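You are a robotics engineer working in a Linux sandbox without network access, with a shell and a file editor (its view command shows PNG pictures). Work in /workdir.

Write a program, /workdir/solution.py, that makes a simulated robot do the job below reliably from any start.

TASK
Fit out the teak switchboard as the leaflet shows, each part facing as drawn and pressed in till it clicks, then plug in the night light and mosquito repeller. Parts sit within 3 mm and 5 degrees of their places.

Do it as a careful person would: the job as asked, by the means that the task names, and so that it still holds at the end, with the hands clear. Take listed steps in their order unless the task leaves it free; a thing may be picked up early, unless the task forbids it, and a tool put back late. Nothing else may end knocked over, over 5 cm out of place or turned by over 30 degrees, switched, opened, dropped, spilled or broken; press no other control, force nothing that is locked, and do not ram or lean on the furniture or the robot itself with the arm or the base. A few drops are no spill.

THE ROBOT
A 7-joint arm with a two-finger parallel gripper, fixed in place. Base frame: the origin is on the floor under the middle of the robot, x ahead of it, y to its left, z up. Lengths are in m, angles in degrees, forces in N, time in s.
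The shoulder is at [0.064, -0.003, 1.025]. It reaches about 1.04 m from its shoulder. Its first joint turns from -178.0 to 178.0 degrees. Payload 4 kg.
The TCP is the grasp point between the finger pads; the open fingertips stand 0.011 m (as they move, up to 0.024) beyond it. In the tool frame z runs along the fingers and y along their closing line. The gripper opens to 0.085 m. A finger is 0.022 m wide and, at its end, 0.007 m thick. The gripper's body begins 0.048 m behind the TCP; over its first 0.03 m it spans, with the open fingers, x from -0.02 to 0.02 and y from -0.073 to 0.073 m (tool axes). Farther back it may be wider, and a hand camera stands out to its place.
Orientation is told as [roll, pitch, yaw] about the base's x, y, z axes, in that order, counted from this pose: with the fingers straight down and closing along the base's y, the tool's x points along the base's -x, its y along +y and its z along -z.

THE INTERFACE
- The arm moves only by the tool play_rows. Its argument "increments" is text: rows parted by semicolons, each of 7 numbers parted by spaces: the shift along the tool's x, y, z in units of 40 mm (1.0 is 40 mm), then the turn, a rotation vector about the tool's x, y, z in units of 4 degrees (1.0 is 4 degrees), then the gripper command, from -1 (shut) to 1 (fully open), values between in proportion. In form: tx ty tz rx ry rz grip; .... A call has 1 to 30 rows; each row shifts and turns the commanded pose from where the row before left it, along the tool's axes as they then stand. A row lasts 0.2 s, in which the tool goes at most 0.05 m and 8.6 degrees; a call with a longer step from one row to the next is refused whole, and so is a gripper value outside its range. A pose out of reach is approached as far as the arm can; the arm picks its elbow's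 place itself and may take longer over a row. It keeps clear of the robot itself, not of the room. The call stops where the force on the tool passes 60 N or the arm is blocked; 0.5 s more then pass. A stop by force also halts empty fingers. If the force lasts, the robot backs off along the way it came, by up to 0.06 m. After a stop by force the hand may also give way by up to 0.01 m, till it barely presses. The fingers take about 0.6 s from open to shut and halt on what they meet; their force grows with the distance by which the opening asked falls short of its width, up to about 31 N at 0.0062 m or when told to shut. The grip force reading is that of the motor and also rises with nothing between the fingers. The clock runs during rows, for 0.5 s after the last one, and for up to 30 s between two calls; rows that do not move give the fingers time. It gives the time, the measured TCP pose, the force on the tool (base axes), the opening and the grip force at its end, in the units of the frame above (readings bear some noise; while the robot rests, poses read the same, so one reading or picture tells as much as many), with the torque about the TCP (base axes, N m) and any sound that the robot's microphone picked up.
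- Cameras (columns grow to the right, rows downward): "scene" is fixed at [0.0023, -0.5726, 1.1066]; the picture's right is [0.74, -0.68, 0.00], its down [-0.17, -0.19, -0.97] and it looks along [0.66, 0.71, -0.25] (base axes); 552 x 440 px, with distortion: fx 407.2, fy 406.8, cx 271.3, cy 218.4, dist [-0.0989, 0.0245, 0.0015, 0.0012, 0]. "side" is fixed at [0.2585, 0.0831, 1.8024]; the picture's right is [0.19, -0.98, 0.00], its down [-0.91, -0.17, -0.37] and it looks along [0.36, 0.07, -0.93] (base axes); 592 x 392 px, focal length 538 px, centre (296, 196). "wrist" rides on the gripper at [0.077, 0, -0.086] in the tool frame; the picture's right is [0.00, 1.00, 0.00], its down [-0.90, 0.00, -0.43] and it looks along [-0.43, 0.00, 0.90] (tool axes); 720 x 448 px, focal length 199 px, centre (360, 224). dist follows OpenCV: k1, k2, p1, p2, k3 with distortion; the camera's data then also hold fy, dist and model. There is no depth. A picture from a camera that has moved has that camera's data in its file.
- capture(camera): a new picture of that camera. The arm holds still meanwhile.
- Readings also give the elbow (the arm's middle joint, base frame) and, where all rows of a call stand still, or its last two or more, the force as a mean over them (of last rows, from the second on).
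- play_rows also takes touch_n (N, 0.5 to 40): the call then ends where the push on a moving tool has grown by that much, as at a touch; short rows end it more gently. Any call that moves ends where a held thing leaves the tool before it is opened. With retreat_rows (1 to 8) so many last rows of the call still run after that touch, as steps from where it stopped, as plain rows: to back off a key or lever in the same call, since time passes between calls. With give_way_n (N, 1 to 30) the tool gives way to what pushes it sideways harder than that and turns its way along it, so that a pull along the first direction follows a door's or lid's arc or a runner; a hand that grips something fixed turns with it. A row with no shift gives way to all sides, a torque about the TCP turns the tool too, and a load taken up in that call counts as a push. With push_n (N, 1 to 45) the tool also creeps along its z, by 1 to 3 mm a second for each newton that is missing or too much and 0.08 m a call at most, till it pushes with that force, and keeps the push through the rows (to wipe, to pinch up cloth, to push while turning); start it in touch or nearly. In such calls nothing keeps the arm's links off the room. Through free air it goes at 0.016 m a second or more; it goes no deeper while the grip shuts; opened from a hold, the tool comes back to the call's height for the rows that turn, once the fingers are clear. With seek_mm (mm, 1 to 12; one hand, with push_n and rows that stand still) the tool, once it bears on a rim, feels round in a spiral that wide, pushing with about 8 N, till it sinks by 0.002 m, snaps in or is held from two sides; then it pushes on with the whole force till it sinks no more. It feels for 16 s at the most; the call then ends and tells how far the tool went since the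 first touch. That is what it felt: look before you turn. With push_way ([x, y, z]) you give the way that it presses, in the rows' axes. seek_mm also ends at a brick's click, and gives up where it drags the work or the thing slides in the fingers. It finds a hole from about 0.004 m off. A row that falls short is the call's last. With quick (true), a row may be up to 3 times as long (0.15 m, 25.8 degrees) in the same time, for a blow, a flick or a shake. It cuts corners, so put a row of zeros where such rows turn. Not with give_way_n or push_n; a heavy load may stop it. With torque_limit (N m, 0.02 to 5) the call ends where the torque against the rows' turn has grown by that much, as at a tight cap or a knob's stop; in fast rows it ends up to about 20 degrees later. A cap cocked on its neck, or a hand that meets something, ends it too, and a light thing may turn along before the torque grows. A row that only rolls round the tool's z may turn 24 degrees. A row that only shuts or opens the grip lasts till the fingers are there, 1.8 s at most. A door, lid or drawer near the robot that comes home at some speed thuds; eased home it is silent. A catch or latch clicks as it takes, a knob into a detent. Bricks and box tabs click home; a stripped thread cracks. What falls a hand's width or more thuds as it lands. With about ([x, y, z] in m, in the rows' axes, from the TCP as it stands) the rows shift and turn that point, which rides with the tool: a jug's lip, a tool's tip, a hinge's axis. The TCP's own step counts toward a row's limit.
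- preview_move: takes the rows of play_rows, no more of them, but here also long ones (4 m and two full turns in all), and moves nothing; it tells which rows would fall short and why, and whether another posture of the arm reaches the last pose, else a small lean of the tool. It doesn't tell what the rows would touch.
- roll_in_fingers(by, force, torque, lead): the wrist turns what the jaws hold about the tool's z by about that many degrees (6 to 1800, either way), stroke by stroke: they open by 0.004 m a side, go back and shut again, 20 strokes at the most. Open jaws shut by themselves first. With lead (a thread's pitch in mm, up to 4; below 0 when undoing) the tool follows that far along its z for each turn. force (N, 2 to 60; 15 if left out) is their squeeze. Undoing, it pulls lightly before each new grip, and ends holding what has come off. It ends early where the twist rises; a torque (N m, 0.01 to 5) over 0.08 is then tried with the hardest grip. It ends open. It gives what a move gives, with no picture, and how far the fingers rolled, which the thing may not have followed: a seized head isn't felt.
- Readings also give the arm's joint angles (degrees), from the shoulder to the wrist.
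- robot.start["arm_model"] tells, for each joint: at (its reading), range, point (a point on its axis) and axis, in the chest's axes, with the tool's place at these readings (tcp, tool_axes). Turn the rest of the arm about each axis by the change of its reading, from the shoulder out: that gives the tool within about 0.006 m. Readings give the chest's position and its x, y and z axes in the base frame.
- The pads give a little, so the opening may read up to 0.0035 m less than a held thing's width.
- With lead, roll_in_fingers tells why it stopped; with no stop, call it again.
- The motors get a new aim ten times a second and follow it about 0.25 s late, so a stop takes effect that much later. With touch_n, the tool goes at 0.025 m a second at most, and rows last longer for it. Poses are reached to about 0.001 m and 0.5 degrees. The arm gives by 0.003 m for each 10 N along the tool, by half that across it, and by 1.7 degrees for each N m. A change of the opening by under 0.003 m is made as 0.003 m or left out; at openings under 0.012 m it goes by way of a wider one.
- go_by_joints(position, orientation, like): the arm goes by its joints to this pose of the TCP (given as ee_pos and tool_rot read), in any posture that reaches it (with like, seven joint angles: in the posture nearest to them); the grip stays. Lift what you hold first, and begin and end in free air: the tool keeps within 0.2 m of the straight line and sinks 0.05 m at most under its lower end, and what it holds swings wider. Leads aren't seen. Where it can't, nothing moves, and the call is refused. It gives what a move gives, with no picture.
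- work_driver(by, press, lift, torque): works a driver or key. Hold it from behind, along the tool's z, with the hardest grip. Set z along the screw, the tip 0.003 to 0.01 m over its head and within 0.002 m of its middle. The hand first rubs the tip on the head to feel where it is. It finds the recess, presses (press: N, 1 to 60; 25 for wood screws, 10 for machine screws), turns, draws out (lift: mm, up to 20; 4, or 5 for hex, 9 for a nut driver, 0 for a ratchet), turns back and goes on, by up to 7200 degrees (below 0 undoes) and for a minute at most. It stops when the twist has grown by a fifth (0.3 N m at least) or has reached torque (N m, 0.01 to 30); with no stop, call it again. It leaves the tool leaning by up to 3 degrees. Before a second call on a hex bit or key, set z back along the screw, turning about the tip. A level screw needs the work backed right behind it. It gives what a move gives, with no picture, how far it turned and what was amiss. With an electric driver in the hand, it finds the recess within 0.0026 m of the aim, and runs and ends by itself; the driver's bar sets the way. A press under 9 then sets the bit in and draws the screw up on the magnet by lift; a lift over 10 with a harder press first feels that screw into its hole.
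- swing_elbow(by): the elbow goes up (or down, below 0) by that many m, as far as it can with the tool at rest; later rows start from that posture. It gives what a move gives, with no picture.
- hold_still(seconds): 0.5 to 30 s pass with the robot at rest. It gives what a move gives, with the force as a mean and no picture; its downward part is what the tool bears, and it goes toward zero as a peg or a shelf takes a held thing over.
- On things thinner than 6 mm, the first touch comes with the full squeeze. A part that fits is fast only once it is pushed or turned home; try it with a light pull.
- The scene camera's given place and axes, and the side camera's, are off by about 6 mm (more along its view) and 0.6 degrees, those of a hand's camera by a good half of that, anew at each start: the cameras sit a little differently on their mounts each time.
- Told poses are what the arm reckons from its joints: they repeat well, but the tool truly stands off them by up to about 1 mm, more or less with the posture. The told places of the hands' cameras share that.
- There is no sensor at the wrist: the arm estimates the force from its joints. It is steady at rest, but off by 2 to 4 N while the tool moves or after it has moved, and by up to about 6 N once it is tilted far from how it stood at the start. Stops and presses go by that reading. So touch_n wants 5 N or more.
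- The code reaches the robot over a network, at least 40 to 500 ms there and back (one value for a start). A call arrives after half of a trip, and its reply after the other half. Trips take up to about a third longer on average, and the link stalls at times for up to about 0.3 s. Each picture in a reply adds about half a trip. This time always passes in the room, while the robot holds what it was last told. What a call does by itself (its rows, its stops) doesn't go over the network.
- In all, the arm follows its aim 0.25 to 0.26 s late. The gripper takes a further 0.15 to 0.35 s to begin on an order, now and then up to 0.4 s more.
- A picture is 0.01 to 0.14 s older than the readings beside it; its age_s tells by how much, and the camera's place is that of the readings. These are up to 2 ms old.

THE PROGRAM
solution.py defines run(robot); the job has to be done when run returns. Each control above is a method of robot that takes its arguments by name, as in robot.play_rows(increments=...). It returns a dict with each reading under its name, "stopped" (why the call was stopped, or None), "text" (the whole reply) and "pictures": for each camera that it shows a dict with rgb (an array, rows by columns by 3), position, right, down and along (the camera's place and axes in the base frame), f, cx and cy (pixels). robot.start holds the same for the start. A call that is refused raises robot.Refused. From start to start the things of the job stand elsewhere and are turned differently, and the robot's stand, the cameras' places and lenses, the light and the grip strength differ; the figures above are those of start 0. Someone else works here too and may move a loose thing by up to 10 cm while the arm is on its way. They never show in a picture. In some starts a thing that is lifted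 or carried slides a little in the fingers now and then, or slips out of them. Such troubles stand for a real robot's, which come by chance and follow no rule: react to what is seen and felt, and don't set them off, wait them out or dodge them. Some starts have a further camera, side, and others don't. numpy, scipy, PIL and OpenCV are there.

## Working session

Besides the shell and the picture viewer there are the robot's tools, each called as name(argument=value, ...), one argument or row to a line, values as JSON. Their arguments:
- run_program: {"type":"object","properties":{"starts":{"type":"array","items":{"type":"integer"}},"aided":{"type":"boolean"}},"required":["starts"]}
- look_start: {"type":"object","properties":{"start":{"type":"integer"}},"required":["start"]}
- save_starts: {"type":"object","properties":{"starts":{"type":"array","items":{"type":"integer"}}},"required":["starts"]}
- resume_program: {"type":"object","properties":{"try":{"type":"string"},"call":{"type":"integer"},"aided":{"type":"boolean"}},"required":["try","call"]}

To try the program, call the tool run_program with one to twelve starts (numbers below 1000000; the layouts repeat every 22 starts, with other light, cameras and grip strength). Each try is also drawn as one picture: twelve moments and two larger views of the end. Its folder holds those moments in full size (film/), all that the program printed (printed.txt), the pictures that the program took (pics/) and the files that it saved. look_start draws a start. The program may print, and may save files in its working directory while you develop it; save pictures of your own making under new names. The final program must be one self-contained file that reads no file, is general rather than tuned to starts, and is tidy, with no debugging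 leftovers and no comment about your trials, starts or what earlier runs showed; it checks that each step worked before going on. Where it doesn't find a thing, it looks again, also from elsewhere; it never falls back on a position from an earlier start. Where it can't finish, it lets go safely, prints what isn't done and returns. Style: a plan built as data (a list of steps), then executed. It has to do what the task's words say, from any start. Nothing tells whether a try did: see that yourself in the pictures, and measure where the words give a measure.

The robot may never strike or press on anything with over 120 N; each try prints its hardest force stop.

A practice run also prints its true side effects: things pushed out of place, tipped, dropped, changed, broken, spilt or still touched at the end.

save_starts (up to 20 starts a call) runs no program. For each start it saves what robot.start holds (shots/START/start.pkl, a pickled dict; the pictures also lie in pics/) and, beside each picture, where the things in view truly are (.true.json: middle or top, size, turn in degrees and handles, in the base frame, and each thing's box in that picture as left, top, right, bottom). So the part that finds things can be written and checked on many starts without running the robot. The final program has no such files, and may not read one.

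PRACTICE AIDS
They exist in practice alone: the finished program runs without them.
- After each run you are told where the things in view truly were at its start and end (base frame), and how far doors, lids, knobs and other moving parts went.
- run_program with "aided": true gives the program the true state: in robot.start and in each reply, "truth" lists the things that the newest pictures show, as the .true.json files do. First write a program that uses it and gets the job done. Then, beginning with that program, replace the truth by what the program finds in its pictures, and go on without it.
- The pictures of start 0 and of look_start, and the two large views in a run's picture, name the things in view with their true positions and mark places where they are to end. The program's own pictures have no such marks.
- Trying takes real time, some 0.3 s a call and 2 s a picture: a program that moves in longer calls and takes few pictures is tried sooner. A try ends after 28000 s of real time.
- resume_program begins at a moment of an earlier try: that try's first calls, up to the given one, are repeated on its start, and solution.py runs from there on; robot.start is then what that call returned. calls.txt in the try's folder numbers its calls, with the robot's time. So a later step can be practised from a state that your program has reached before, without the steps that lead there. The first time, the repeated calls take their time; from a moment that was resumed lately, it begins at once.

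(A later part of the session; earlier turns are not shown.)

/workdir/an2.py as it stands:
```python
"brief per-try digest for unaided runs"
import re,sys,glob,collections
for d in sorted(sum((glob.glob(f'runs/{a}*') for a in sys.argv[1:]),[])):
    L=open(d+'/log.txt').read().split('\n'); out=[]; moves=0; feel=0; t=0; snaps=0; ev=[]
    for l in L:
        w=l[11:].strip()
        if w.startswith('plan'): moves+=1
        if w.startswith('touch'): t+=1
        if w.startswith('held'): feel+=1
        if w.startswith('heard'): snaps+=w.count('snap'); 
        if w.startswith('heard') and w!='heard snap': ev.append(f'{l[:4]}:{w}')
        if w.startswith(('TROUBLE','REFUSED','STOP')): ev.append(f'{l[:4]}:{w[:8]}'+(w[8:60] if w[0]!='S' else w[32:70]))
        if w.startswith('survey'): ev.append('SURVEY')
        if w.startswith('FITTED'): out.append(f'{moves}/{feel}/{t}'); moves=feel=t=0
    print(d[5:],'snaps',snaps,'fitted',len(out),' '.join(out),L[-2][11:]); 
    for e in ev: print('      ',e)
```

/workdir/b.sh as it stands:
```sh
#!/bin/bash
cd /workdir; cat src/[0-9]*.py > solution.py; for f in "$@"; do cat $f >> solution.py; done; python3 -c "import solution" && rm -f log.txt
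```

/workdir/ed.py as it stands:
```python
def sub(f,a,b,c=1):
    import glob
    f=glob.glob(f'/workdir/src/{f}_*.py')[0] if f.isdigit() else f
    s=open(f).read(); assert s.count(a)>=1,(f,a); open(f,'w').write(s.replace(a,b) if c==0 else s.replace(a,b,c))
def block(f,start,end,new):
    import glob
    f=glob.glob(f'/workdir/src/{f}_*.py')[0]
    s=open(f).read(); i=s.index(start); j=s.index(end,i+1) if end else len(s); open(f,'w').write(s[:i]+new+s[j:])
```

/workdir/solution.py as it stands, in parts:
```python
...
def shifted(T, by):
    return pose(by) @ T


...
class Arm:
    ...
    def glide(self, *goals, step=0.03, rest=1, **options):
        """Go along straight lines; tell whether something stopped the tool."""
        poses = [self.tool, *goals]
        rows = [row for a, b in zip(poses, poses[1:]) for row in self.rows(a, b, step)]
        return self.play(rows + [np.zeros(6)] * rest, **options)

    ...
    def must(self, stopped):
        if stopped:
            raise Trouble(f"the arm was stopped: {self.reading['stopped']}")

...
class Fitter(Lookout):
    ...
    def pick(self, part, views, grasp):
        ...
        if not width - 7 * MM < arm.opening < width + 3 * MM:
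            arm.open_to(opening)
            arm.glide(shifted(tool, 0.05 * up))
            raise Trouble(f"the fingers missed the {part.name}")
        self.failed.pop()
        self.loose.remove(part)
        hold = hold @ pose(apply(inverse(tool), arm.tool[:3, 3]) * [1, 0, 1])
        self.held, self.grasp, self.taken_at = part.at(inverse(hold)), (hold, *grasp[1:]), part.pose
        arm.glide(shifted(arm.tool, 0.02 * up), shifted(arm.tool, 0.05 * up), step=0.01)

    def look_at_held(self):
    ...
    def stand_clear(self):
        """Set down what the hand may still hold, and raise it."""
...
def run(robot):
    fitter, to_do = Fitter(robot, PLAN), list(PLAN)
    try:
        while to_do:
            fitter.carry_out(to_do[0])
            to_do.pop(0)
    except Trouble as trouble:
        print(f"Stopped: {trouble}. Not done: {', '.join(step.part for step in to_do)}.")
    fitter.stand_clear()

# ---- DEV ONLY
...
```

run_program(
  starts=[237,238,239,240,241,243,252,260],
)

```text
start 237: the program ran to its end; ended at 1713 s after 683 calls; force stops 0; side effects: none; picture: runs/035_start237/film.png
truly, at the start (base frame, m): rocker module middle [0.527, 0.315, 0.767], turned -90.0 degrees; rocker module middle [0.52, 0.239, 0.758], turned -137.0 degrees; rocker module middle [0.527, -0.235, 0.767], turned -90.0 degrees; rocker module middle [0.663, -0.362, 0.758], turned 68.0 degrees; fuse module middle [0.644, 0.292, 0.758], turned 94.0 degrees; indicator module middle [0.658, 0.433, 0.758], turned -114.0 degrees; fan regulator module middle [0.565, 0.405, 0.77], turned 150.0 degrees; two-pin module middle [0.462, -0.072, 0.753], turned 165.0 degrees; three-pin module middle [0.568, -0.176, 0.765], turned -110.0 degrees; cover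 frame middle [0.537, 0.04, 0.761], turned -90.0 degrees; porcelain fuse carrier middle [0.769, 0.229, 0.758], turned -88.0 degrees; regulator cap middle [0.494, -0.35, 0.756], turned -93.0 degrees; night light middle [0.709, -0.205, 0.782], turned -90.0 degrees; mosquito repeller middle [0.66, -0.282, 0.767], turned 158.0 degrees; teak switch case middle [0.667, 0.04, 0.769], turned -90.0 degrees; switchboard work board middle [0.647, 0.04, 0.749], turned -90.0 degrees
truly, at the end (base frame, m): rocker module middle [0.668, -0.038, 0.791], turned -90.0 degrees; rocker module middle [0.668, 0.09, 0.791], turned -90.0 degrees; rocker module middle [0.668, 0.014, 0.791], turned -90.0 degrees; rocker module middle [0.668, 0.116, 0.791], turned -89.0 degrees; fuse module middle [0.668, 0.168, 0.789], turned -90.0 degrees; indicator module middle [0.668, 0.142, 0.79], turned -90.0 degrees; fan regulator module middle [0.668, 0.052, 0.794], turned -90.0 degrees; two-pin module middle [0.668, -0.012, 0.789], turned -90.0 degrees; three-pin module middle [0.668, -0.076, 0.789], turned -90.0 degrees; cover frame middle [0.668, 0.04, 0.797], turned 90.0 degrees; porcelain fuse carrier middle [0.668, 0.168, 0.812], turned -90.0 degrees; regulator cap middle [0.668, 0.052, 0.816], turned -140.0 degrees; night light middle [0.668, -0.012, 0.826], turned 90.0 degrees; mosquito repeller middle [0.668, -0.076, 0.818], turned -90.0 degrees; teak switch case middle [0.668, 0.04, 0.769], turned -90.0 degrees; switchboard work board middle [0.647, 0.04, 0.749], turned -90.0 degrees

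start 238: the program ran to its end; ended at 2163 s after 796 calls; force stops 0; side effects: none; picture: runs/035_start238/film.png
truly, at the start (base frame, m): rocker module middle [0.511, 0.31, 0.758], turned -176.0 degrees; rocker module middle [0.549, 0.325, 0.758], turned -3.0 degrees; rocker module middle [0.568, -0.214, 0.758], turned -174.0 degrees; rocker module middle [0.691, 0.017, 0.758], turned 180.0 degrees; fuse module middle [0.601, 0.287, 0.758], turned 114.0 degrees; indicator module middle [0.52, 0.238, 0.758], turned 35.0 degrees; fan regulator module middle [0.477, 0.39, 0.77], turned -90.0 degrees; two-pin module middle [0.409, -0.091, 0.753], turned -164.0 degrees; three-pin module middle [0.435, -0.163, 0.765], turned -79.0 degrees; cover frame middle [0.487, 0.04, 0.761], turned -90.0 degrees; porcelain fuse carrier middle [0.746, 0.325, 0.758], turned 141.0 degrees; regulator cap middle [0.585, -0.362, 0.756], turned -56.0 degrees; night light middle [0.659, -0.205, 0.782], turned -90.0 degrees; mosquito repeller middle [0.698, -0.352, 0.767], turned -172.0 degrees; teak switch case middle [0.617, 0.04, 0.769], turned -90.0 degrees; switchboard work board middle [0.597, 0.04, 0.749], turned -90.0 degrees
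truly, at the end (base frame, m): rocker module middle [0.617, -0.038, 0.791], turned -90.0 degrees; rocker module middle [0.617, 0.116, 0.791], turned -90.0 degrees; rocker module middle [0.617, 0.09, 0.791], turned -90.0 degrees; rocker module middle [0.617, 0.014, 0.791], turned -89.0 degrees; fuse module middle [0.617, 0.168, 0.789], turned -89.0 degrees; indicator module middle [0.617, 0.142, 0.79], turned 90.0 degrees; fan regulator module middle [0.617, 0.052, 0.794], turned -90.0 degrees; two-pin module middle [0.617, -0.012, 0.789], turned 90.0 degrees; three-pin module middle [0.617, -0.076, 0.789], turned -90.0 degrees; cover frame middle [0.617, 0.04, 0.797], turned 90.0 degrees; porcelain fuse carrier middle [0.618, 0.168, 0.812], turned 91.0 degrees; regulator cap middle [0.617, 0.052, 0.816], turned -111.0 degrees; night light middle [0.618, -0.012, 0.826], turned 90.0 degrees; mosquito repeller middle [0.617, -0.076, 0.818], turned -90.0 degrees; teak switch case middle [0.617, 0.04, 0.769], turned -90.0 degrees; switchboard work board middle [0.597, 0.04, 0.749], turned -90.0 degrees
fan regulator: the fan regulator slipped out of the fingers

start 239: the program ran to its end; ended at 1783 s after 715 calls; force stops 0; side effects: none; picture: runs/035_start239/film.png
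truly, at the start (base frame, m): rocker module middle [0.613, 0.364, 0.758], turned 180.0 degrees; rocker module middle [0.566, 0.462, 0.758], turned -124.0 degrees; rocker module middle [0.527, -0.135, 0.767], turned -90.0 degrees; rocker module middle [0.657, -0.275, 0.758], turned -14.0 degrees; fuse module middle [0.647, 0.452, 0.758], turned -65.0 degrees; indicator module middle [0.569, 0.363, 0.758], turned 10.0 degrees; fan regulator module middle [0.529, 0.529, 0.77], turned 55.0 degrees; two-pin module middle [0.619, -0.102, 0.758], turned 66.0 degrees; three-pin module middle [0.437, -0.136, 0.757], turned 101.0 degrees; cover frame middle [0.537, 0.14, 0.761], turned -90.0 degrees; porcelain fuse carrier middle [0.781, 0.424, 0.758], turned 77.0 degrees; regulator cap middle [0.599, -0.179, 0.756], turned 26.0 degrees; night light middle [0.709, -0.105, 0.782], turned -90.0 degrees; mosquito repeller middle [0.766, -0.194, 0.767], turned -99.0 degrees; teak switch case middle [0.667, 0.14, 0.769], turned -90.0 degrees; switchboard work board middle [0.647, 0.14, 0.749], turned -90.0 degrees
truly, at the end (base frame, m): rocker module middle [0.668, 0.19, 0.791], turned -90.0 degrees; rocker module middle [0.668, 0.216, 0.791], turned -90.0 degrees; rocker module middle [0.668, 0.062, 0.791], turned -90.0 degrees; rocker module middle [0.668, 0.114, 0.791], turned -90.0 degrees; fuse module middle [0.668, 0.268, 0.789], turned -90.0 degrees; indicator module middle [0.668, 0.242, 0.79], turned -90.0 degrees; fan regulator module middle [0.668, 0.152, 0.794], turned -90.0 degrees; two-pin module middle [0.668, 0.088, 0.789], turned 89.0 degrees; three-pin module middle [0.668, 0.024, 0.789], turned -90.0 degrees; cover frame middle [0.668, 0.14, 0.797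], turned 90.0 degrees; porcelain fuse carrier middle [0.668, 0.268, 0.812], turned -90.0 degrees; regulator cap middle [0.668, 0.152, 0.816], turned -52.0 degrees; night light middle [0.668, 0.088, 0.826], turned 89.0 degrees; mosquito repeller middle [0.668, 0.024, 0.818], turned -90.0 degrees; teak switch case middle [0.668, 0.14, 0.769], turned -90.0 degrees; switchboard work board middle [0.647, 0.14, 0.749], turned -90.0 degrees

start 240: the program ran to its end; ended at 1915 s after 686 calls; force stops 0; side effects: none; picture: runs/035_start240/film.png
truly, at the start (base frame, m): rocker module middle [0.775, 0.214, 0.758], turned 88.0 degrees; rocker module middle [0.56, 0.404, 0.758], turned 134.0 degrees; rocker module middle [0.456, -0.086, 0.752], turned 180.0 degrees; rocker module middle [0.504, -0.178, 0.758], turned -87.0 degrees; fuse module middle [0.628, 0.356, 0.758], turned -75.0 degrees; indicator module middle [0.593, 0.178, 0.758], turned -172.0 degrees; fan regulator module middle [0.549, 0.488, 0.77], turned -123.0 degrees; two-pin module middle [0.55, -0.054, 0.758], turned -175.0 degrees; three-pin module middle [0.645, -0.074, 0.765], turned -63.0 degrees; cover frame middle [0.537, 0.14, 0.761], turned -90.0 degrees; porcelain fuse carrier middle [0.749, 0.451, 0.758], turned -67.0 degrees; regulator cap middle [0.492, -0.239, 0.756], turned -111.0 degrees; night light middle [0.709, -0.105, 0.782], turned -90.0 degrees; mosquito repeller middle [0.786, 0.048, 0.767], turned 71.0 degrees; teak switch case middle [0.667, 0.14, 0.769], turned -90.0 degrees; switchboard work board middle [0.647, 0.14, 0.749], turned -90.0 degrees
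truly, at the end (base frame, m): rocker module middle [0.668, 0.19, 0.791], turned -90.0 degrees; rocker module middle [0.668, 0.114, 0.791], turned -90.0 degrees; rocker module middle [0.668, 0.062, 0.791], turned -90.0 degrees; rocker module middle [0.667, 0.216, 0.792], turned -90.0 degrees; fuse module middle [0.668, 0.268, 0.789], turned -90.0 degrees; indicator module middle [0.668, 0.242, 0.79], turned -90.0 degrees; fan regulator module middle [0.668, 0.152, 0.794], turned -90.0 degrees; two-pin module middle [0.668, 0.088, 0.789], turned -90.0 degrees; three-pin module middle [0.668, 0.024, 0.789], turned -90.0 degrees; cover frame middle [0.668, 0.14, 0.797], turned 90.0 degrees; porcelain fuse carrier middle [0.668, 0.268, 0.812], turned -90.0 degrees; regulator cap middle [0.668, 0.152, 0.816], turned -178.0 degrees; night light middle [0.668, 0.088, 0.826], turned -90.0 degrees; mosquito repeller middle [0.668, 0.024, 0.818], turned -90.0 degrees; teak switch case middle [0.668, 0.14, 0.769], turned -90.0 degrees; switchboard work board middle [0.647, 0.14, 0.749], turned -90.0 degrees

start 241: the program ran to its end; ended at 2006 s after 764 calls; force stops 0; side effects: none; picture: runs/035_start241/film.png
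truly, at the start (base frame, m): rocker module middle [0.518, 0.323, 0.758], turned 96.0 degrees; rocker module middle [0.594, 0.275, 0.758], turned -109.0 degrees; rocker module middle [0.431, -0.127, 0.758], turned 2.0 degrees; rocker module middle [0.714, 0.001, 0.758], turned -150.0 degrees; fuse module middle [0.74, 0.095, 0.758], turned -44.0 degrees; indicator module middle [0.501, 0.235, 0.758], turned 23.0 degrees; fan regulator module middle [0.509, 0.393, 0.77], turned -6.0 degrees; two-pin module middle [0.498, -0.175, 0.758], turned -97.0 degrees; three-pin module middle [0.579, -0.225, 0.765], turned -151.0 degrees; cover frame middle [0.487, 0.04, 0.761], turned -90.0 degrees; porcelain fuse carrier middle [0.746, 0.226, 0.758], turned -50.0 degrees; regulator cap middle [0.431, -0.355, 0.756], turned -124.0 degrees; night light middle [0.659, -0.205, 0.782], turned -90.0 degrees; mosquito repeller middle [0.753, -0.316, 0.767], turned -165.0 degrees
truly, at the end (base frame, m): rocker module middle [0.617, 0.09, 0.791], turned -90.0 degrees; rocker module middle [0.617, -0.038, 0.791], turned -91.0 degrees; rocker module middle [0.617, 0.116, 0.791], turned -90.0 degrees; rocker module middle [0.617, 0.014, 0.791], turned -90.0 degrees; fuse module middle [0.617, 0.168, 0.789], turned -90.0 degrees; indicator module middle [0.617, 0.142, 0.79], turned -89.0 degrees; fan regulator module middle [0.617, 0.052, 0.795], turned -90.0 degrees; two-pin module middle [0.617, -0.012, 0.789], turned -90.0 degrees; three-pin module middle [0.617, -0.076, 0.789], turned -90.0 degrees; cover frame middle [0.617, 0.04, 0.797], turned 90.0 degrees; porcelain fuse carrier middle [0.618, 0.168, 0.812], turned 90.0 degrees; regulator cap middle [0.617, 0.052, 0.816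], turned -165.0 degrees; night light middle [0.618, -0.012, 0.826], turned -90.0 degrees; mosquito repeller middle [0.617, -0.075, 0.818], turned -90.0 degrees; teak switch case middle [0.617, 0.04, 0.769], turned -90.0 degrees; switchboard work board middle [0.597, 0.04, 0.749], turned -90.0 degrees
rocker: the fuse module is not where it was

start 243: the program ran to its end; ended at 1877 s after 748 calls; force stops 0; side effects: none; picture: runs/035_start243/film.png
truly, at the start (base frame, m): rocker module middle [0.513, 0.546, 0.758], turned -69.0 degrees; rocker module middle [0.61, 0.465, 0.758], turned 123.0 degrees; rocker module middle [0.655, -0.082, 0.758], turned 7.0 degrees; rocker module middle [0.516, -0.261, 0.754], turned -86.0 degrees; fuse module middle [0.598, 0.401, 0.758], turned 59.0 degrees; indicator module middle [0.768, 0.277, 0.758], turned 73.0 degrees; fan regulator module middle [0.636, 0.562, 0.77], turned -87.0 degrees; two-pin module middle [0.661, -0.024, 0.758], turned -8.0 degrees; three-pin module middle [0.596, -0.042, 0.765], turned -94.0 degrees; cover frame middle [0.537, 0.19, 0.761], turned -90.0 degrees; porcelain fuse carrier middle [0.704, 0.402, 0.758], turned 90.0 degrees; regulator cap middle [0.553, -0.143, 0.756], turned -156.0 degrees; night light middle [0.445, 0.034, 0.749], turned 156.0 degrees; mosquito repeller middle [0.658, -0.185, 0.767], turned -73.0 degrees; teak switch case middle [0.667, 0.19, 0.769], turned -90.0 degrees; switchboard work board middle [0.647, 0.19, 0.749], turned -90.0 degrees
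truly, at the end (base frame, m): rocker module middle [0.667, 0.266, 0.791], turned -90.0 degrees; rocker module middle [0.667, 0.24, 0.791], turned -90.0 degrees; rocker module middle [0.667, 0.164, 0.791], turned -90.0 degrees; rocker module middle [0.667, 0.112, 0.791], turned -90.0 degrees; fuse module middle [0.667, 0.318, 0.789], turned -90.0 degrees; indicator module middle [0.667, 0.292, 0.79], turned -90.0 degrees; fan regulator module middle [0.667, 0.202, 0.794], turned -90.0 degrees; two-pin module middle [0.667, 0.138, 0.789], turned -90.0 degrees; three-pin module middle [0.667, 0.074, 0.789], turned -90.0 degrees; cover frame middle [0.667, 0.19, 0.797], turned 90.0 degrees; porcelain fuse carrier middle [0.668, 0.318, 0.812], turned -90.0 degrees; regulator cap middle [0.667, 0.202, 0.816], turned 126.0 degrees; night light middle [0.668, 0.138, 0.826], turned -90.0 degrees; mosquito repeller middle [0.668, 0.075, 0.818], turned -90.0 degrees; teak switch case middle [0.667, 0.19, 0.769], turned -90.0 degrees; switchboard work board middle [0.647, 0.19, 0.749], turned -90.0 degrees

start 252: the program ran to its end; ended at 1597 s after 678 calls; force stops 0; side effects: none; picture: runs/035_start252/film.png
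truly, at the start (base frame, m): rocker module middle [0.469, 0.473, 0.758], turned 150.0 degrees; rocker module middle [0.554, 0.443, 0.758], turned -152.0 degrees; rocker module middle [0.397, -0.034, 0.754], turned -177.0 degrees; rocker module middle [0.482, -0.31, 0.758], turned 37.0 degrees; fuse module middle [0.558, 0.381, 0.758], turned -82.0 degrees; indicator module middle [0.507, 0.321, 0.758], turned 79.0 degrees; fan regulator module middle [0.597, 0.303, 0.77], turned -93.0 degrees; two-pin module middle [0.447, -0.175, 0.758], turned 59.0 degrees; three-pin module middle [0.519, -0.152, 0.765], turned -94.0 degrees; cover frame middle [0.487, 0.09, 0.761], turned -90.0 degrees; porcelain fuse carrier middle [0.618, 0.437, 0.758], turned -110.0 degrees; regulator cap middle [0.558, -0.321, 0.756], turned 110.0 degrees; night light middle [0.659, -0.155, 0.782], turned -90.0 degrees; mosquito repeller middle [0.739, -0.258, 0.767], turned 54.0 degrees
truly, at the end (base frame, m): rocker module middle [0.617, 0.064, 0.791], turned -90.0 degrees; rocker module middle [0.617, 0.14, 0.791], turned -89.0 degrees; rocker module middle [0.617, 0.012, 0.791], turned -90.0 degrees; rocker module middle [0.617, 0.166, 0.791], turned -90.0 degrees; fuse module middle [0.617, 0.218, 0.789], turned 90.0 degrees; indicator module middle [0.617, 0.192, 0.79], turned -90.0 degrees; fan regulator module middle [0.617, 0.102, 0.794], turned -90.0 degrees; two-pin module middle [0.617, 0.038, 0.789], turned -90.0 degrees; three-pin module middle [0.618, -0.026, 0.789], turned -90.0 degrees; cover frame middle [0.617, 0.09, 0.797], turned 90.0 degrees; porcelain fuse carrier middle [0.618, 0.218, 0.812], turned -90.0 degrees; regulator cap middle [0.617, 0.102, 0.816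], turned 48.0 degrees; night light middle [0.618, 0.038, 0.826], turned -90.0 degrees; mosquito repeller middle [0.618, -0.026, 0.818], turned -90.0 degrees; teak switch case middle [0.617, 0.09, 0.769], turned -90.0 degrees; switchboard work board middle [0.597, 0.09, 0.749], turned -90.0 degrees

start 260: the program ran to its end; ended at 2521 s after 937 calls; force stops 0; side effects: none; picture: runs/035_start260/film.png
truly, at the start (base frame, m): rocker module middle [0.511, 0.31, 0.758], turned -176.0 degrees; rocker module middle [0.549, 0.325, 0.758], turned -3.0 degrees; rocker module middle [0.568, -0.214, 0.758], turned -174.0 degrees; rocker module middle [0.691, 0.017, 0.758], turned 180.0 degrees; fuse module middle [0.601, 0.287, 0.758], turned 114.0 degrees; indicator module middle [0.52, 0.238, 0.758], turned 35.0 degrees; fan regulator module middle [0.477, 0.39, 0.77], turned -90.0 degrees; two-pin module middle [0.409, -0.091, 0.753], turned -164.0 degrees; three-pin module middle [0.435, -0.163, 0.765], turned -79.0 degrees; cover frame middle [0.487, 0.04, 0.761], turned -90.0 degrees; porcelain fuse carrier middle [0.746, 0.325, 0.758], turned 141.0 degrees; regulator cap middle [0.585, -0.362, 0.756], turned -56.0 degrees; night light middle [0.659, -0.205, 0.782], turned -90.0 degrees; mosquito repeller middle [0.698, -0.352, 0.767], turned -172.0 degrees; teak switch case middle [0.617, 0.04, 0.769], turned -90.0 degrees; switchboard work board middle [0.597, 0.04, 0.749], turned -90.0 degrees
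truly, at the end (base frame, m): rocker module middle [0.617, -0.038, 0.791], turned -90.0 degrees; rocker module middle [0.617, 0.116, 0.791], turned -90.0 degrees; rocker module middle [0.617, 0.09, 0.791], turned -90.0 degrees; rocker module middle [0.617, 0.014, 0.791], turned -90.0 degrees; fuse module middle [0.617, 0.168, 0.789], turned 90.0 degrees; indicator module middle [0.617, 0.142, 0.79], turned -89.0 degrees; fan regulator module middle [0.617, 0.052, 0.795], turned -90.0 degrees; two-pin module middle [0.617, -0.012, 0.789], turned 89.0 degrees; three-pin module middle [0.618, -0.076, 0.789], turned -90.0 degrees; cover frame middle [0.617, 0.04, 0.797], turned 90.0 degrees; porcelain fuse carrier middle [0.618, 0.168, 0.812], turned 90.0 degrees; regulator cap middle [0.617, 0.052, 0.816], turned -111.0 degrees; night light middle [0.618, -0.012, 0.826], turned 89.0 degrees; mosquito repeller middle [0.618, -0.076, 0.818], turned -89.0 degrees; teak switch case middle [0.617, 0.04, 0.769], turned -90.0 degrees; switchboard work board middle [0.597, 0.04, 0.749], turned -90.0 degrees
fuse module: the arm was stopped: stopped in row 6: the held thing left the tool; the commanded pose is now the measured one
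fuse module: the fuse module slipped out of the fingers
fuse carrier: the fuse carrier slipped out of the fingers
fuse carrier: the fuse carrier is not where it was
fuse carrier: the arm was stopped: stopped in row 3: the held thing left the tool; the commanded pose is now the measured one
fuse carrier: the fuse carrier slipped out of the fingers
```

```bash
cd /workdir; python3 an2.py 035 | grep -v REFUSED
```

```text
035_start237 snaps 14 fitted 14 2/3/2 2/3/1 1/2/0 1/2/0 1/12/1 2/5/1 1/2/1 2/4/0 1/2/0 1/2/0 1/2/0 2/5/1 1/3/0 1/4/0 END real 1944 cpu 382 pics 160
035_start238 snaps 14 fitted 14 2/3/2 2/4/1 2/4/1 2/4/0 2/3/1 2/4/0 3/3/0 2/5/0 1/2/0 1/2/0 1/2/1 1/10/1 1/3/0 1/3/0 END real 2228 cpu 439 pics 192
        431:STOP pla the held thing left the tool; the com
        435:TROUBLE the fan regulator slipped out of the fingers
       SURVEY
035_start239 snaps 14 fitted 14 2/3/2 2/3/1 1/2/1 1/2/0 2/3/1 1/3/1 1/2/1 1/2/1 2/3/0 1/4/0 1/3/0 3/4/1 1/4/0 2/5/0 END real 1937 cpu 392 pics 160
035_start240 snaps 14 fitted 14 1/2/2 2/3/0 2/3/0 1/2/1 2/3/1 2/4/1 1/2/0 2/4/1 1/2/0 1/2/0 1/2/0 2/5/1 1/3/0 2/4/0 END real 2035 cpu 394 pics 158
035_start241 snaps 14 fitted 14 2/3/2 1/4/1 2/4/1 2/4/1 2/4/1 2/5/1 1/4/0 1/4/1 1/2/0 1/4/0 1/3/0 2/3/1 1/4/0 1/2/0 END real 2087 cpu 426 pics 180
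        148:STOP pla the held thing left the tool; the com
        160:TROUBLE the fuse module is not where it was
       SURVEY
035_start243 snaps 14 fitted 14 2/3/2 2/4/0 3/4/0 1/3/1 2/3/1 2/5/1 1/2/1 2/4/1 1/2/0 1/2/0 1/2/0 2/3/1 1/2/0 2/3/0 END real 2050 cpu 429 pics 169
        198:TROUBLE(made room) rocker True
035_start252 snaps 14 fitted 14 1/2/2 2/3/1 1/2/1 2/3/1 2/3/0 1/3/1 1/2/0 1/2/1 1/2/0 1/4/0 1/2/0 2/4/1 1/3/0 2/10/0 END real 1821 cpu 356 pics 154
035_start260 snaps 14 fitted 14 2/3/2 2/4/1 2/5/1 2/3/0 4/4/0 2/3/0 1/2/0 2/3/0 1/3/0 1/6/1 1/2/0 3/10/1 1/2/0 1/3/0 END real 2511 cpu 575 pics 248
        333:heard thud
        333:STOP pla the held thing left the tool; the com
        333:TROUBLE the arm was stopped: stopped in row 6: the held thin
        336:TROUBLE the fuse module slipped out of the fingers
       SURVEY
        683:STOP pla the held thing left the tool; the com
        687:TROUBLE the fuse carrier slipped out of the fingers
       SURVEY
        728:TROUBLE the fuse carrier is not where it was
       SURVEY
        777:STOP pla the held thing left the tool; the com
        777:TROUBLE the arm was stopped: stopped in row 3: the held thin
        779:TROUBLE the fuse carrier slipped out of the fingers
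       SURVEY
```

```bash
cd /workdir && n=$(grep -n "FITTED regulator cap" runs/035_start260/log.txt | cut -d: -f1); m=$(grep -n "FITTED fuse carrier" runs/035_start260/log.txt | cut -d: -f1); sed -n "${n},${m}p" runs/035_start260/log.txt | grep -v "board True" | cut -c1-170; echo; grep -B7 -A8 "slipped" runs/035_start238/log.txt | cut -c1-170; grep -B8 -A8 "fuse module slipped" runs/035_start260/log.txt | cut -c1-170
```

```text
 663  1772 FITTED regulator cap  real 1942 cpu 391 pics 163
 675  1811     lead inf share 0.96
 675  1811 inspect fuse carrier [-285.  129.  -33.] moved [1.  0.5]  True
 675  1811 plan 22.5 w 42 c 3.6 y [-0.  1. -0.] 53 > 50 final [ 0. -0.  8.] ptilt 0
 683  1850   STOP play_rows stopped in row 5: the held thing left the tool; the commanded pose is now the measured one [-0.6, -1.9, -2.5]
 683  1850 picked 13.7 refit [ 0. -0.  0.  0. -0.  0.] short [-0.1  0.  -0.5]
 687  1858 TROUBLE the fuse carrier slipped out of the fingers
 718  1918 survey {'afresh': False} 3 3
 728  1971     lead 0.0 share None
 728  1971 TROUBLE the fuse carrier is not where it was
 758  2026 survey {'afresh': False} 3 3
 768  2073     lead inf share 0.94
 768  2073 inspect fuse carrier [-193.  112.  -33.] moved [0.3 0.7]  True
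 768  2073 plan 21.2 w 42 c 4.1 y [-0.  1. -0.] 52 > 50 final [0. 0. 8.] ptilt 0
 776  2111 picked 42.0 refit [ 0.  -0.1  0.   0.   0.1  0.1] short [ 0.3 -0.   0.4]
 777  2112   STOP play_rows stopped in row 3: the held thing left the tool; the commanded pose is now the measured one [-0.5, -2.5, -1.9]
 777  2112 TROUBLE the arm was stopped: stopped in row 3: the held thing left the tool; the commanded pose is now the measured one
 779  2132 TROUBLE the fuse carrier slipped out of the fingers
 811  2195 survey {'afresh': True} 3 3
 821  2249     lead inf share 0.94
 821  2249 inspect fuse carrier [-178.  121.  -33.] moved [  0.4 179.7]  True
 821  2249 plan 22.6 w 42 c 4.1 y [ 0. -1.  0.] 52 > 50 final [0. 0. 8.] ptilt 0
 829  2288 picked 42.0 refit [-0.   0.  -0.   0.   0.1  0. ] short [0.3 0.  0.3]
 834  2301     held d [ 0.3 -0.1  0.2] [-0.2 -0.4  0.3] true d [] sh 0.98 
 838  2310     held d [ 0.3 -0.1  0.2] [-0.4 -0.2 -0.1] true d [] sh 0.99 
 842  2319     held d [ 0.3 -0.1  0.2] [-0.4 -0.   0. ] true d [] sh 0.92 
 842  2319       off [0. 0. 7.] 0.0
 843  2323       off [-0.  -0.1 14.2] 0.3
 845  2324     held d [ 0.3 -0.1  0.2] [-0.3 -0.3  0.2] true d [] sh 0.99 
 847  2328     held d [ 0.3 -0.1  0.2] [-0.4 -0.2 -0.2] true d [] sh 1.0 
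 847  2328       off [0. 0. 7.] 0.0
 848  2331       off [-0.2 -0.1 14. ] 0.5
 850  2332     held d [ 0.3 -0.   0.2] [-0.2 -0.2 -0.1] true d [] sh 0.99 
 854  2342     held d [ 0.3 -0.1  0.2] [-0.3 -0.2 -0.1] true d [] sh 0.94 
 856  2346     held d [ 0.3 -0.1  0.2] [-0.5 -0.2 -0. ] true d [] sh 0.99 
 856  2346       off [ 1.7 -0.   7. ] 0.0
 857  2350       off [ 1.4  0.6 14.1] 0.2
 859  2351     held d [ 0.3 -0.   0.2] [-0.2 -0.2 -0.2] true d [] sh 0.94 
 863  2360     held d [ 0.3 -0.1  0.2] [-0.6 -0.2 -0.2] true d [] sh 0.96 
 863  2360       off [-1.7  0.   7. ] 0.0
 864  2364       off [-2.7  0.4  6.7] 0.6
 866  2368 let go [-130.7    0.4   22.7    0.4    0.5 -179.6] False
 872  2380   heard snap
 873  2381 touch 0.0
 874  2381 FITTED fuse carrier  real 2413 cpu 558 pics 233

 415  1144     board True [-0.2  0.1  0. ]
 415  1144 FITTED indicator  real 1412 cpu 267 pics 96
 422  1161     lead 70.7 share 0.75
 422  1161 inspect fan regulator [-350. -140.  -20.] moved [0.2 0.5]  True
 422  1161 plan 0.5 w 45 c 0.3 y [ 0. -1.  0.] 1 > 0 final [0. 0. 0.] ptilt 0
 431  1195   STOP play_rows stopped in row 8: the held thing left the tool; the commanded pose is now the measured one [-1.1, 0.4, -1.1]
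 431  1195 picked 34.0 refit [-0.1  0.   0.1  0.   0.3  0.1] short [-0.  0. -0.]
 435  1203 TROUBLE the fan regulator slipped out of the fingers
 464  1261     board True [-0.1  0.  -0. ]
 464  1261 survey {'afresh': False} 8 8
 472  1308     lead 31.7 share 0.86
 472  1308 inspect fan regulator [-350. -100.  -22.] moved [0.4 0.5]  True
 472  1308 plan 13.7 w 47 c 0.2 y [ 1. -0. -0.] 19 > 60 stage [-320. -140.  -24.] ptilt 0
 480  1346 picked 46.8 refit [-0.  -0.1 -0.  -0.   0.  -0.1] short [-0.1 -0.   0.1]
 482  1352     held d [-0.6 -0.  -0.4] [-0.  -0.3  0.1] true d [] sh 1.07 
 485  1360 let go [-319.7 -139.5  -23.9   -0.1   -0.    90. ] False
 315   848 let go [281.1 -62.9 -32.5  87.2 -49.8  93.7] False
 324   868     lead inf share 0.9
 324   868 inspect fuse module [280. -60. -33.] moved [  1.1 179.7]  True
 324   868 plan 8.7 w 45 c 0.5 y [-0.  1. -0.] 54 > 30 final [0. 0. 4.] ptilt 0
 332   887 picked 44.9 refit [-0.   0.  -0.   0.1  0.2 -0.1] short [ 0.2  0.  -0.1]
 333   889   heard thud
 333   889   STOP play_rows stopped in row 6: the held thing left the tool; the commanded pose is now the measured one [-1.2, -1.8, -0.1]
 333   889 TROUBLE the arm was stopped: stopped in row 6: the held thing left the tool; the commanded pose is now the measured one
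 336   910 TROUBLE the fuse module slipped out of the fingers
 366   967     board True [0.  0.2 0. ]
 366   967 survey {'afresh': False} 10 10
 376  1023     lead inf share 0.86
 376  1023 inspect fuse module [290. -40. -33.] moved [0.4 1.7]  True
 376  1023 plan 15.7 w 45 c 0.9 y [-0.  1.  0.] 23 > 60 stage [280. -60. -24.] ptilt 0
 385  1059 picked 44.9 refit [ 0.  -0.  -0.  -0.   0.2 -0.1] short [ 0.9 -0.   0.1]
 389  1067     held d [-0.1 -0.   0. ] [ 0.  -0.1  0.2] true d [] sh 1.05 
 392  1074 let go [280.4 -61.3 -23.7   0.2   0.2 -59.5] False
```

```bash
cd /workdir && export OMP_NUM_THREADS=1 && python3 - <<'E'
from ed import *
sub('60','        arm.glide(shifted(arm.tool, 0.02 * up), shifted(arm.tool, 0.05 * up), step=0.01)\n','        arm.must(arm.glide(shifted(arm.tool, 0.02 * up), shifted(arm.tool, 0.05 * up), step=0.01))\n')
sub('60','''to_do)}.")
    fitter.stand_clear()''','''to_do)}.")
    finally:
        fitter.stand_clear()''')
E
./b.sh && cat src/10_solid.py src/12_colour.py | cut -c1-140 && sed -n '1,/^class View/p' src/20_vision.py; awk 'length>124 {print FILENAME": "FNR": "length}' solution.py
```

```text
# ---------------------------------------------------------------- shapes

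class Solid:
    """A convex piece of one colour. A mark is a flat patch on a face: it is seen but takes no room."""

    def __init__(self, colour, points, mark=False, rounding=0.0):
        self.colour, self.mark, self.rounding = colour, mark, rounding * MM
        self.points = np.asarray(points, float) * MM
        self.planes = np.unique(ConvexHull(self.points).equations.round(7), axis=0)
        low, high = self.points.min(0), self.points.max(0)
        self.middle, self.half = (low + high) / 2, (high - low) / 2

    def moved(self, by):
        return Solid(self.colour, (self.points + by) / MM, self.mark, self.rounding / MM)


def block(colour, width, depth, z0, z1, x=0, y=0, rounding=0, mark=False):
    signs = np.array(list(itertools.product((-1, 1), repeat=3)))
    points = signs * (np.array([width, depth, z1 - z0]) / 2 - rounding)
    if rounding:
        corner = unit(np.array([c for c in itertools.product((0.0, 1.0), repeat=3) if any(c)]))
        points = (points[:, None] + rounding * signs[:, None] * corner).reshape(-1, 3)
    return Solid(colour, points + [x, y, (z0 + z1) / 2], mark, rounding)


def lathe(colour, profile, x=0, y=0, sides=12, mark=False, rounding=0):
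    """A round piece from (z, diameter) pairs."""
    a = np.arange(sides) * 2 * np.pi / sides
    rings = [np.c_[x + d / 2 * np.cos(a), y + d / 2 * np.sin(a), np.full(sides, z)] for z, d in profile]
    return Solid(colour, np.vstack(rings), mark, rounding)


def ball(colour, diameter, z):
    return Solid(colour, sphere_points(120) * diameter / 2 + [0, 0, z], rounding=diameter / 2)


def patch(colour, width, depth, z, x=0, y=0):
    return block(colour, width, depth, z - 0.05, z + 0.05, x, y, mark=True)


def dot(colour, diameter, z, x=0, y=0):
    return lathe(colour, [(z - 0.05, diameter), (z + 0.05, diameter)], x, y, mark=True)


def pin(diameter, x, y):
    return lathe("brass", [(0, diameter), (-11.5, diameter), (-14, diameter / 2)], x, y, sides=8)


def cast(solids, origin, rays):
    """For each ray the index of the first solid that it meets (-1: none) and 1 / its distance in ray lengths."""
    index, nearness, ways = np.full(len(rays), -1), np.zeros(len(rays)), unit(rays)
    for i, solid in enumerate(solids):
        to, gap = solid.middle - origin, solid.planes[:, :3] @ origin + solid.planes[:, 3]
        chosen, front = np.flatnonzero((ways @ to) ** 2 >= to @ to - solid.half @ solid.half), gap > 0
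        if len(chosen) and front.any():
            w = (solid.planes[:, :3] / -(gap[:, None] + 1e-12)) @ rays[chosen].T
            enter = w[front].min(0)
            hit = (enter > w[~front].max(0)) & (enter > nearness[chosen])
            index[chosen[hit]], nearness[chosen[hit]] = i, enter[hit]
    return index, nearness


# The shades that each material runs through between shadow and gloss, under a light that shows the wooden mat as MAT_COLOUR.
MAT_COLOUR = np.array([170, 142, 108])
SHADES = {
    "white": [(112, 97, 79), (178, 163, 145), (222, 211, 197), (243, 239, 233), (296, 295, 294), (232, 231, 229),
              (178, 169, 158), (116, 108, 96)],
    "silver": [(112, 102, 88), (150, 148, 144), (195, 201, 205), (228, 234, 238), (290, 291, 292)],
    "dark": [(32, 26, 21), (50, 45, 41), (85, 82, 80), (100, 97, 95), (128, 124, 121)],
    "black": [(26, 21, 15), (40, 35, 30), (54, 50, 46), (75, 70, 66), (150, 143, 138)],
    "hole": [(26, 14, 6), (60, 50, 36), (95, 88, 76), (140, 132, 122)],
    "steel": [(110, 108, 104), (155, 155, 154), (205, 200, 196)],
    "red": [(85, 21, 12), (150, 36, 26), (215, 42, 36), (255, 65, 58), (275, 150, 145)],
    "salmon": [(110, 37, 18), (160, 57, 29), (235, 112, 76), (275, 150, 115)],
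    "brown": [(62, 36, 20), (100, 60, 38), (155, 88, 58), (168, 102, 72), (215, 180, 165)],
    "yellow": [(112, 92, 56), (175, 152, 98), (222, 208, 148), (255, 244, 180), (285, 278, 225)],
    "blue": [(40, 60, 110), (52, 80, 142), (110, 120, 165)],
    "green": [(43, 87, 41), (68, 142, 68), (88, 186, 92), (125, 220, 128)],
    "orange": [(90, 45, 16), (150, 75, 26), (215, 115, 45), (270, 155, 78), (290, 210, 160)],
    "brass": [(83, 42, 6), (125, 86, 32), (175, 136, 70), (245, 210, 135)],
    "cream": [(100, 80, 53), (170, 150, 112), (220, 208, 175), (255, 248, 220), (295, 288, 258)],
    "teak": [(58, 36, 21), (105, 68, 45), (148, 100, 73), (175, 128, 102)],
    "grey": [(80, 76, 73), (97, 94, 93), (120, 116, 114)],
    "slot": [(9, 6, 4), (22, 19, 18), (36, 28, 25), (100, 72, 52)],
    "mat": [(75, 60, 44), (135, 110, 83), (165, 138, 105), (182, 152, 117), (212, 180, 141)],
    "pine": [(74, 50, 27), (150, 112, 70), (212, 168, 114), (228, 186, 130), (256, 214, 156)],
    "table": [(70, 80, 90), (118, 138, 153), (135, 158, 177), (168, 192, 214)],
}
COLOURS = [*SHADES, "other", "hand"]
MAT, OTHER, HAND = (COLOURS.index(name) for name in ("mat", "other", "hand"))
LOOKS = np.array([COLOURS.index("white" if name in ("silver", "cream") else name) for name in COLOURS])
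LEVELS = 52


def colour_code(rgb):
    return (np.clip(rgb, 0, 255) // 5).astype(np.int32) @ np.array([LEVELS ** 2, LEVELS, 1], np.int32)


def colour_table(mat_colour, cast_doubt=0.015):
    """The log likelihood of each material for each colour code, under the light that gives the mat this colour."""
    rng, rows, count = np.random.default_rng(0), [], 40000
    for shades in map(np.array, SHADES.values()):
        along = rng.uniform(0, len(shades) - 1, count)
        rgb = np.stack([np.interp(along, range(len(shades)), channel) for channel in shades.T], axis=1)
        rgb += rng.normal(size=(count, 3)) * (cast_doubt * rgb + 0.03 * np.ptp(rgb, axis=1, keepdims=True))
        rgb *= np.exp(rng.normal(0, 0.1, (count, 1))) * mat_colour / MAT_COLOUR
        counts = np.bincount(colour_code(rgb), minlength=LEVELS ** 3).reshape([LEVELS] * 3).astype(np.float32)
        row = (0.9 * gaussian_filter(counts, 0.55) + 0.1 * gaussian_filter(counts, 1.7)).ravel()
        rows.append(row / row.mean())
    rows += [0.3 * np.max(rows, axis=0)] * 2
    return np.log(np.array(rows, np.float32) + 2)


# ---------------------------------------------------------------- pictures

class Camera:
    """What is known of the hand camera: its place on the tool, the error of that, and how it shows colours."""

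    def __init__(self, picture, tool):
        u, _, vt = np.linalg.svd(np.c_[picture["right"], picture["down"], picture["along"]])
        self.place = inverse(tool) @ pose(picture["position"], u @ vt)
        self.error, self.doubt, self.table = np.eye(4), 6, colour_table(1.05 * MAT_COLOUR, 0.05)

    def balance(self, views, things):
        mat = np.vstack([view.rgb[::8, ::8][view.render(things, stride=8)[0] == MAT] for view in views])
        self.table = colour_table(np.median(mat, axis=0))
        for view in views:
            view.correct(self)


class View:
solution.py: 158: 125
solution.py: 891: 130
solution.py: 961: 125
solution.py: 1055: 125
solution.py: 1161: 126
solution.py: 1311: 125
solution.py: 1477: 129
solution.py: 1689: 125
```

```bash
cd /workdir && awk 'length>120 {print FILENAME":"FNR": "$0}' src/[0-9]*.py | cut -c5-175
```

```text
12_colour.py:1: # The shades that each material runs through between shadow and gloss, under a light that shows the wooden mat as MAT_COLOUR.
15_models.py:77:                           lathe("green", [(20, 21), (27, 25)], sides=16), pin(4.6, 0, 9.5), pin(4.6, 0, -9.5)], symmetry=2),
15_models.py:90: BENCH = Model([block("mat", 880, 340, TABLE_Z, MAT_Z, 0, -20), block("table", 1500, 600, TABLE_Z - 30, TABLE_Z, -70, 50),
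15_models.py:107:     mirrored = [box for x0, x1, y0, y1, z0, z1 in half for box in ((x0, x1, y0, y1, z0, z1), (x0, x1, -y1, -y0, z0, z1))]
15_models.py:146:     return [Thing("bench", BENCH, bench), Thing("basket", BASKET, bench), Thing("leaflet", LEAFLET, bench @ LEAFLET_POSE)]
20_vision.py:383:     return traceable(evidence / area, outline_share(fit(thing, views, others, spread(2, 4), reaches=(3, 2)), views, others))
20_vision.py:463:         found.append(pose([*centre, height], turn(Z, heading)) @ pose([along, across, -model.solids[0].points[:, 2].max()]))
20_vision.py:480:     Slid along its length by a slot's pitch or a bar's width, such a thing still fits fairly, so slides are tried too."""
20_vision.py:535:         found = [fitted(taken.at(taken.pose @ pose(-Z * by * MM)), by / 200, ONLY_SINKING[taken.name], None) for by in (0, 5, 10)]
30_arm.py:56:         return np.where((bend > 15) & (bend < 138) & (pitch < 110) & (twist < 168), cost + 4 * ramp(twist, 155, 168), np.inf)
30_arm.py:150:         return self.swing(self.kinematics.forward(middle)[0], middle, halvings - 1) or self.swing(goal, joints, halvings - 1)
40_plan.py:92:     for (axis, R), anchor, angle in itertools.product(ways if rough else square, anchors, range(0, 360, 15 if rough else 10)):
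40_plan.py:205:                 laying[k] = cost + (retaking[k] if np.allclose(place, result) else self.costs(self.grasps, place, leeway=1))
50_look.py:6: CALIBRATION = ((0, 0, 150, 90, 22), (20, 0, 150, 0, 0), (60, 0, 100, 0, -25), (-20, 0, 150, 180, 0), (-60, 0, 100, 180, -25))
50_look.py:7: SURVEY = (*((x, 70, 195, 90, 25) for x in (360, 120, -120, -360)), *((x, 0, 180, 90, 12) for x in (-360, -180, 180, 360)),
50_look.py:171:         frame, tops = Thing(FRAME, MODELS[FRAME], np.eye(4)), self.bench[2, 3] + np.array([MAT_Z + 20, MAT_Z + 12, 20]) * MM
50_look.py:172:         found = find_long(frame, views, self.things(), sweep(frame.model, views, tops, 3 * MM), spread((10, 10, 4), (0.5, 3, 4)))
50_look.py:187:         rough = [self.board.pose, *sweep(self.board.model, views, [self.bench[2, 3]], 4 * MM, (heading - 45, heading + 45))]
50_look.py:228:             views = [self.snap_of(apply(part.pose, [x, 0, 0]), heading_of(part.middle) + 180, 75) for x in (-0.135, 0.135)]
60_job.py:122:         costs = [planner.costs(grasp, shifted(seated, Z * height * MM), 47, 18)[0] + 0.25 * height for height in heights]
60_job.py:139:             if attempt and abs(apply(over, part.model.points) - apply(part.pose, part.model.points))[:, :2].max() < 0.6 * MM:
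60_job.py:165:         """Press on the part with the fingertips until it clicks, harder if need be, and feel that it is all the way in."""
```

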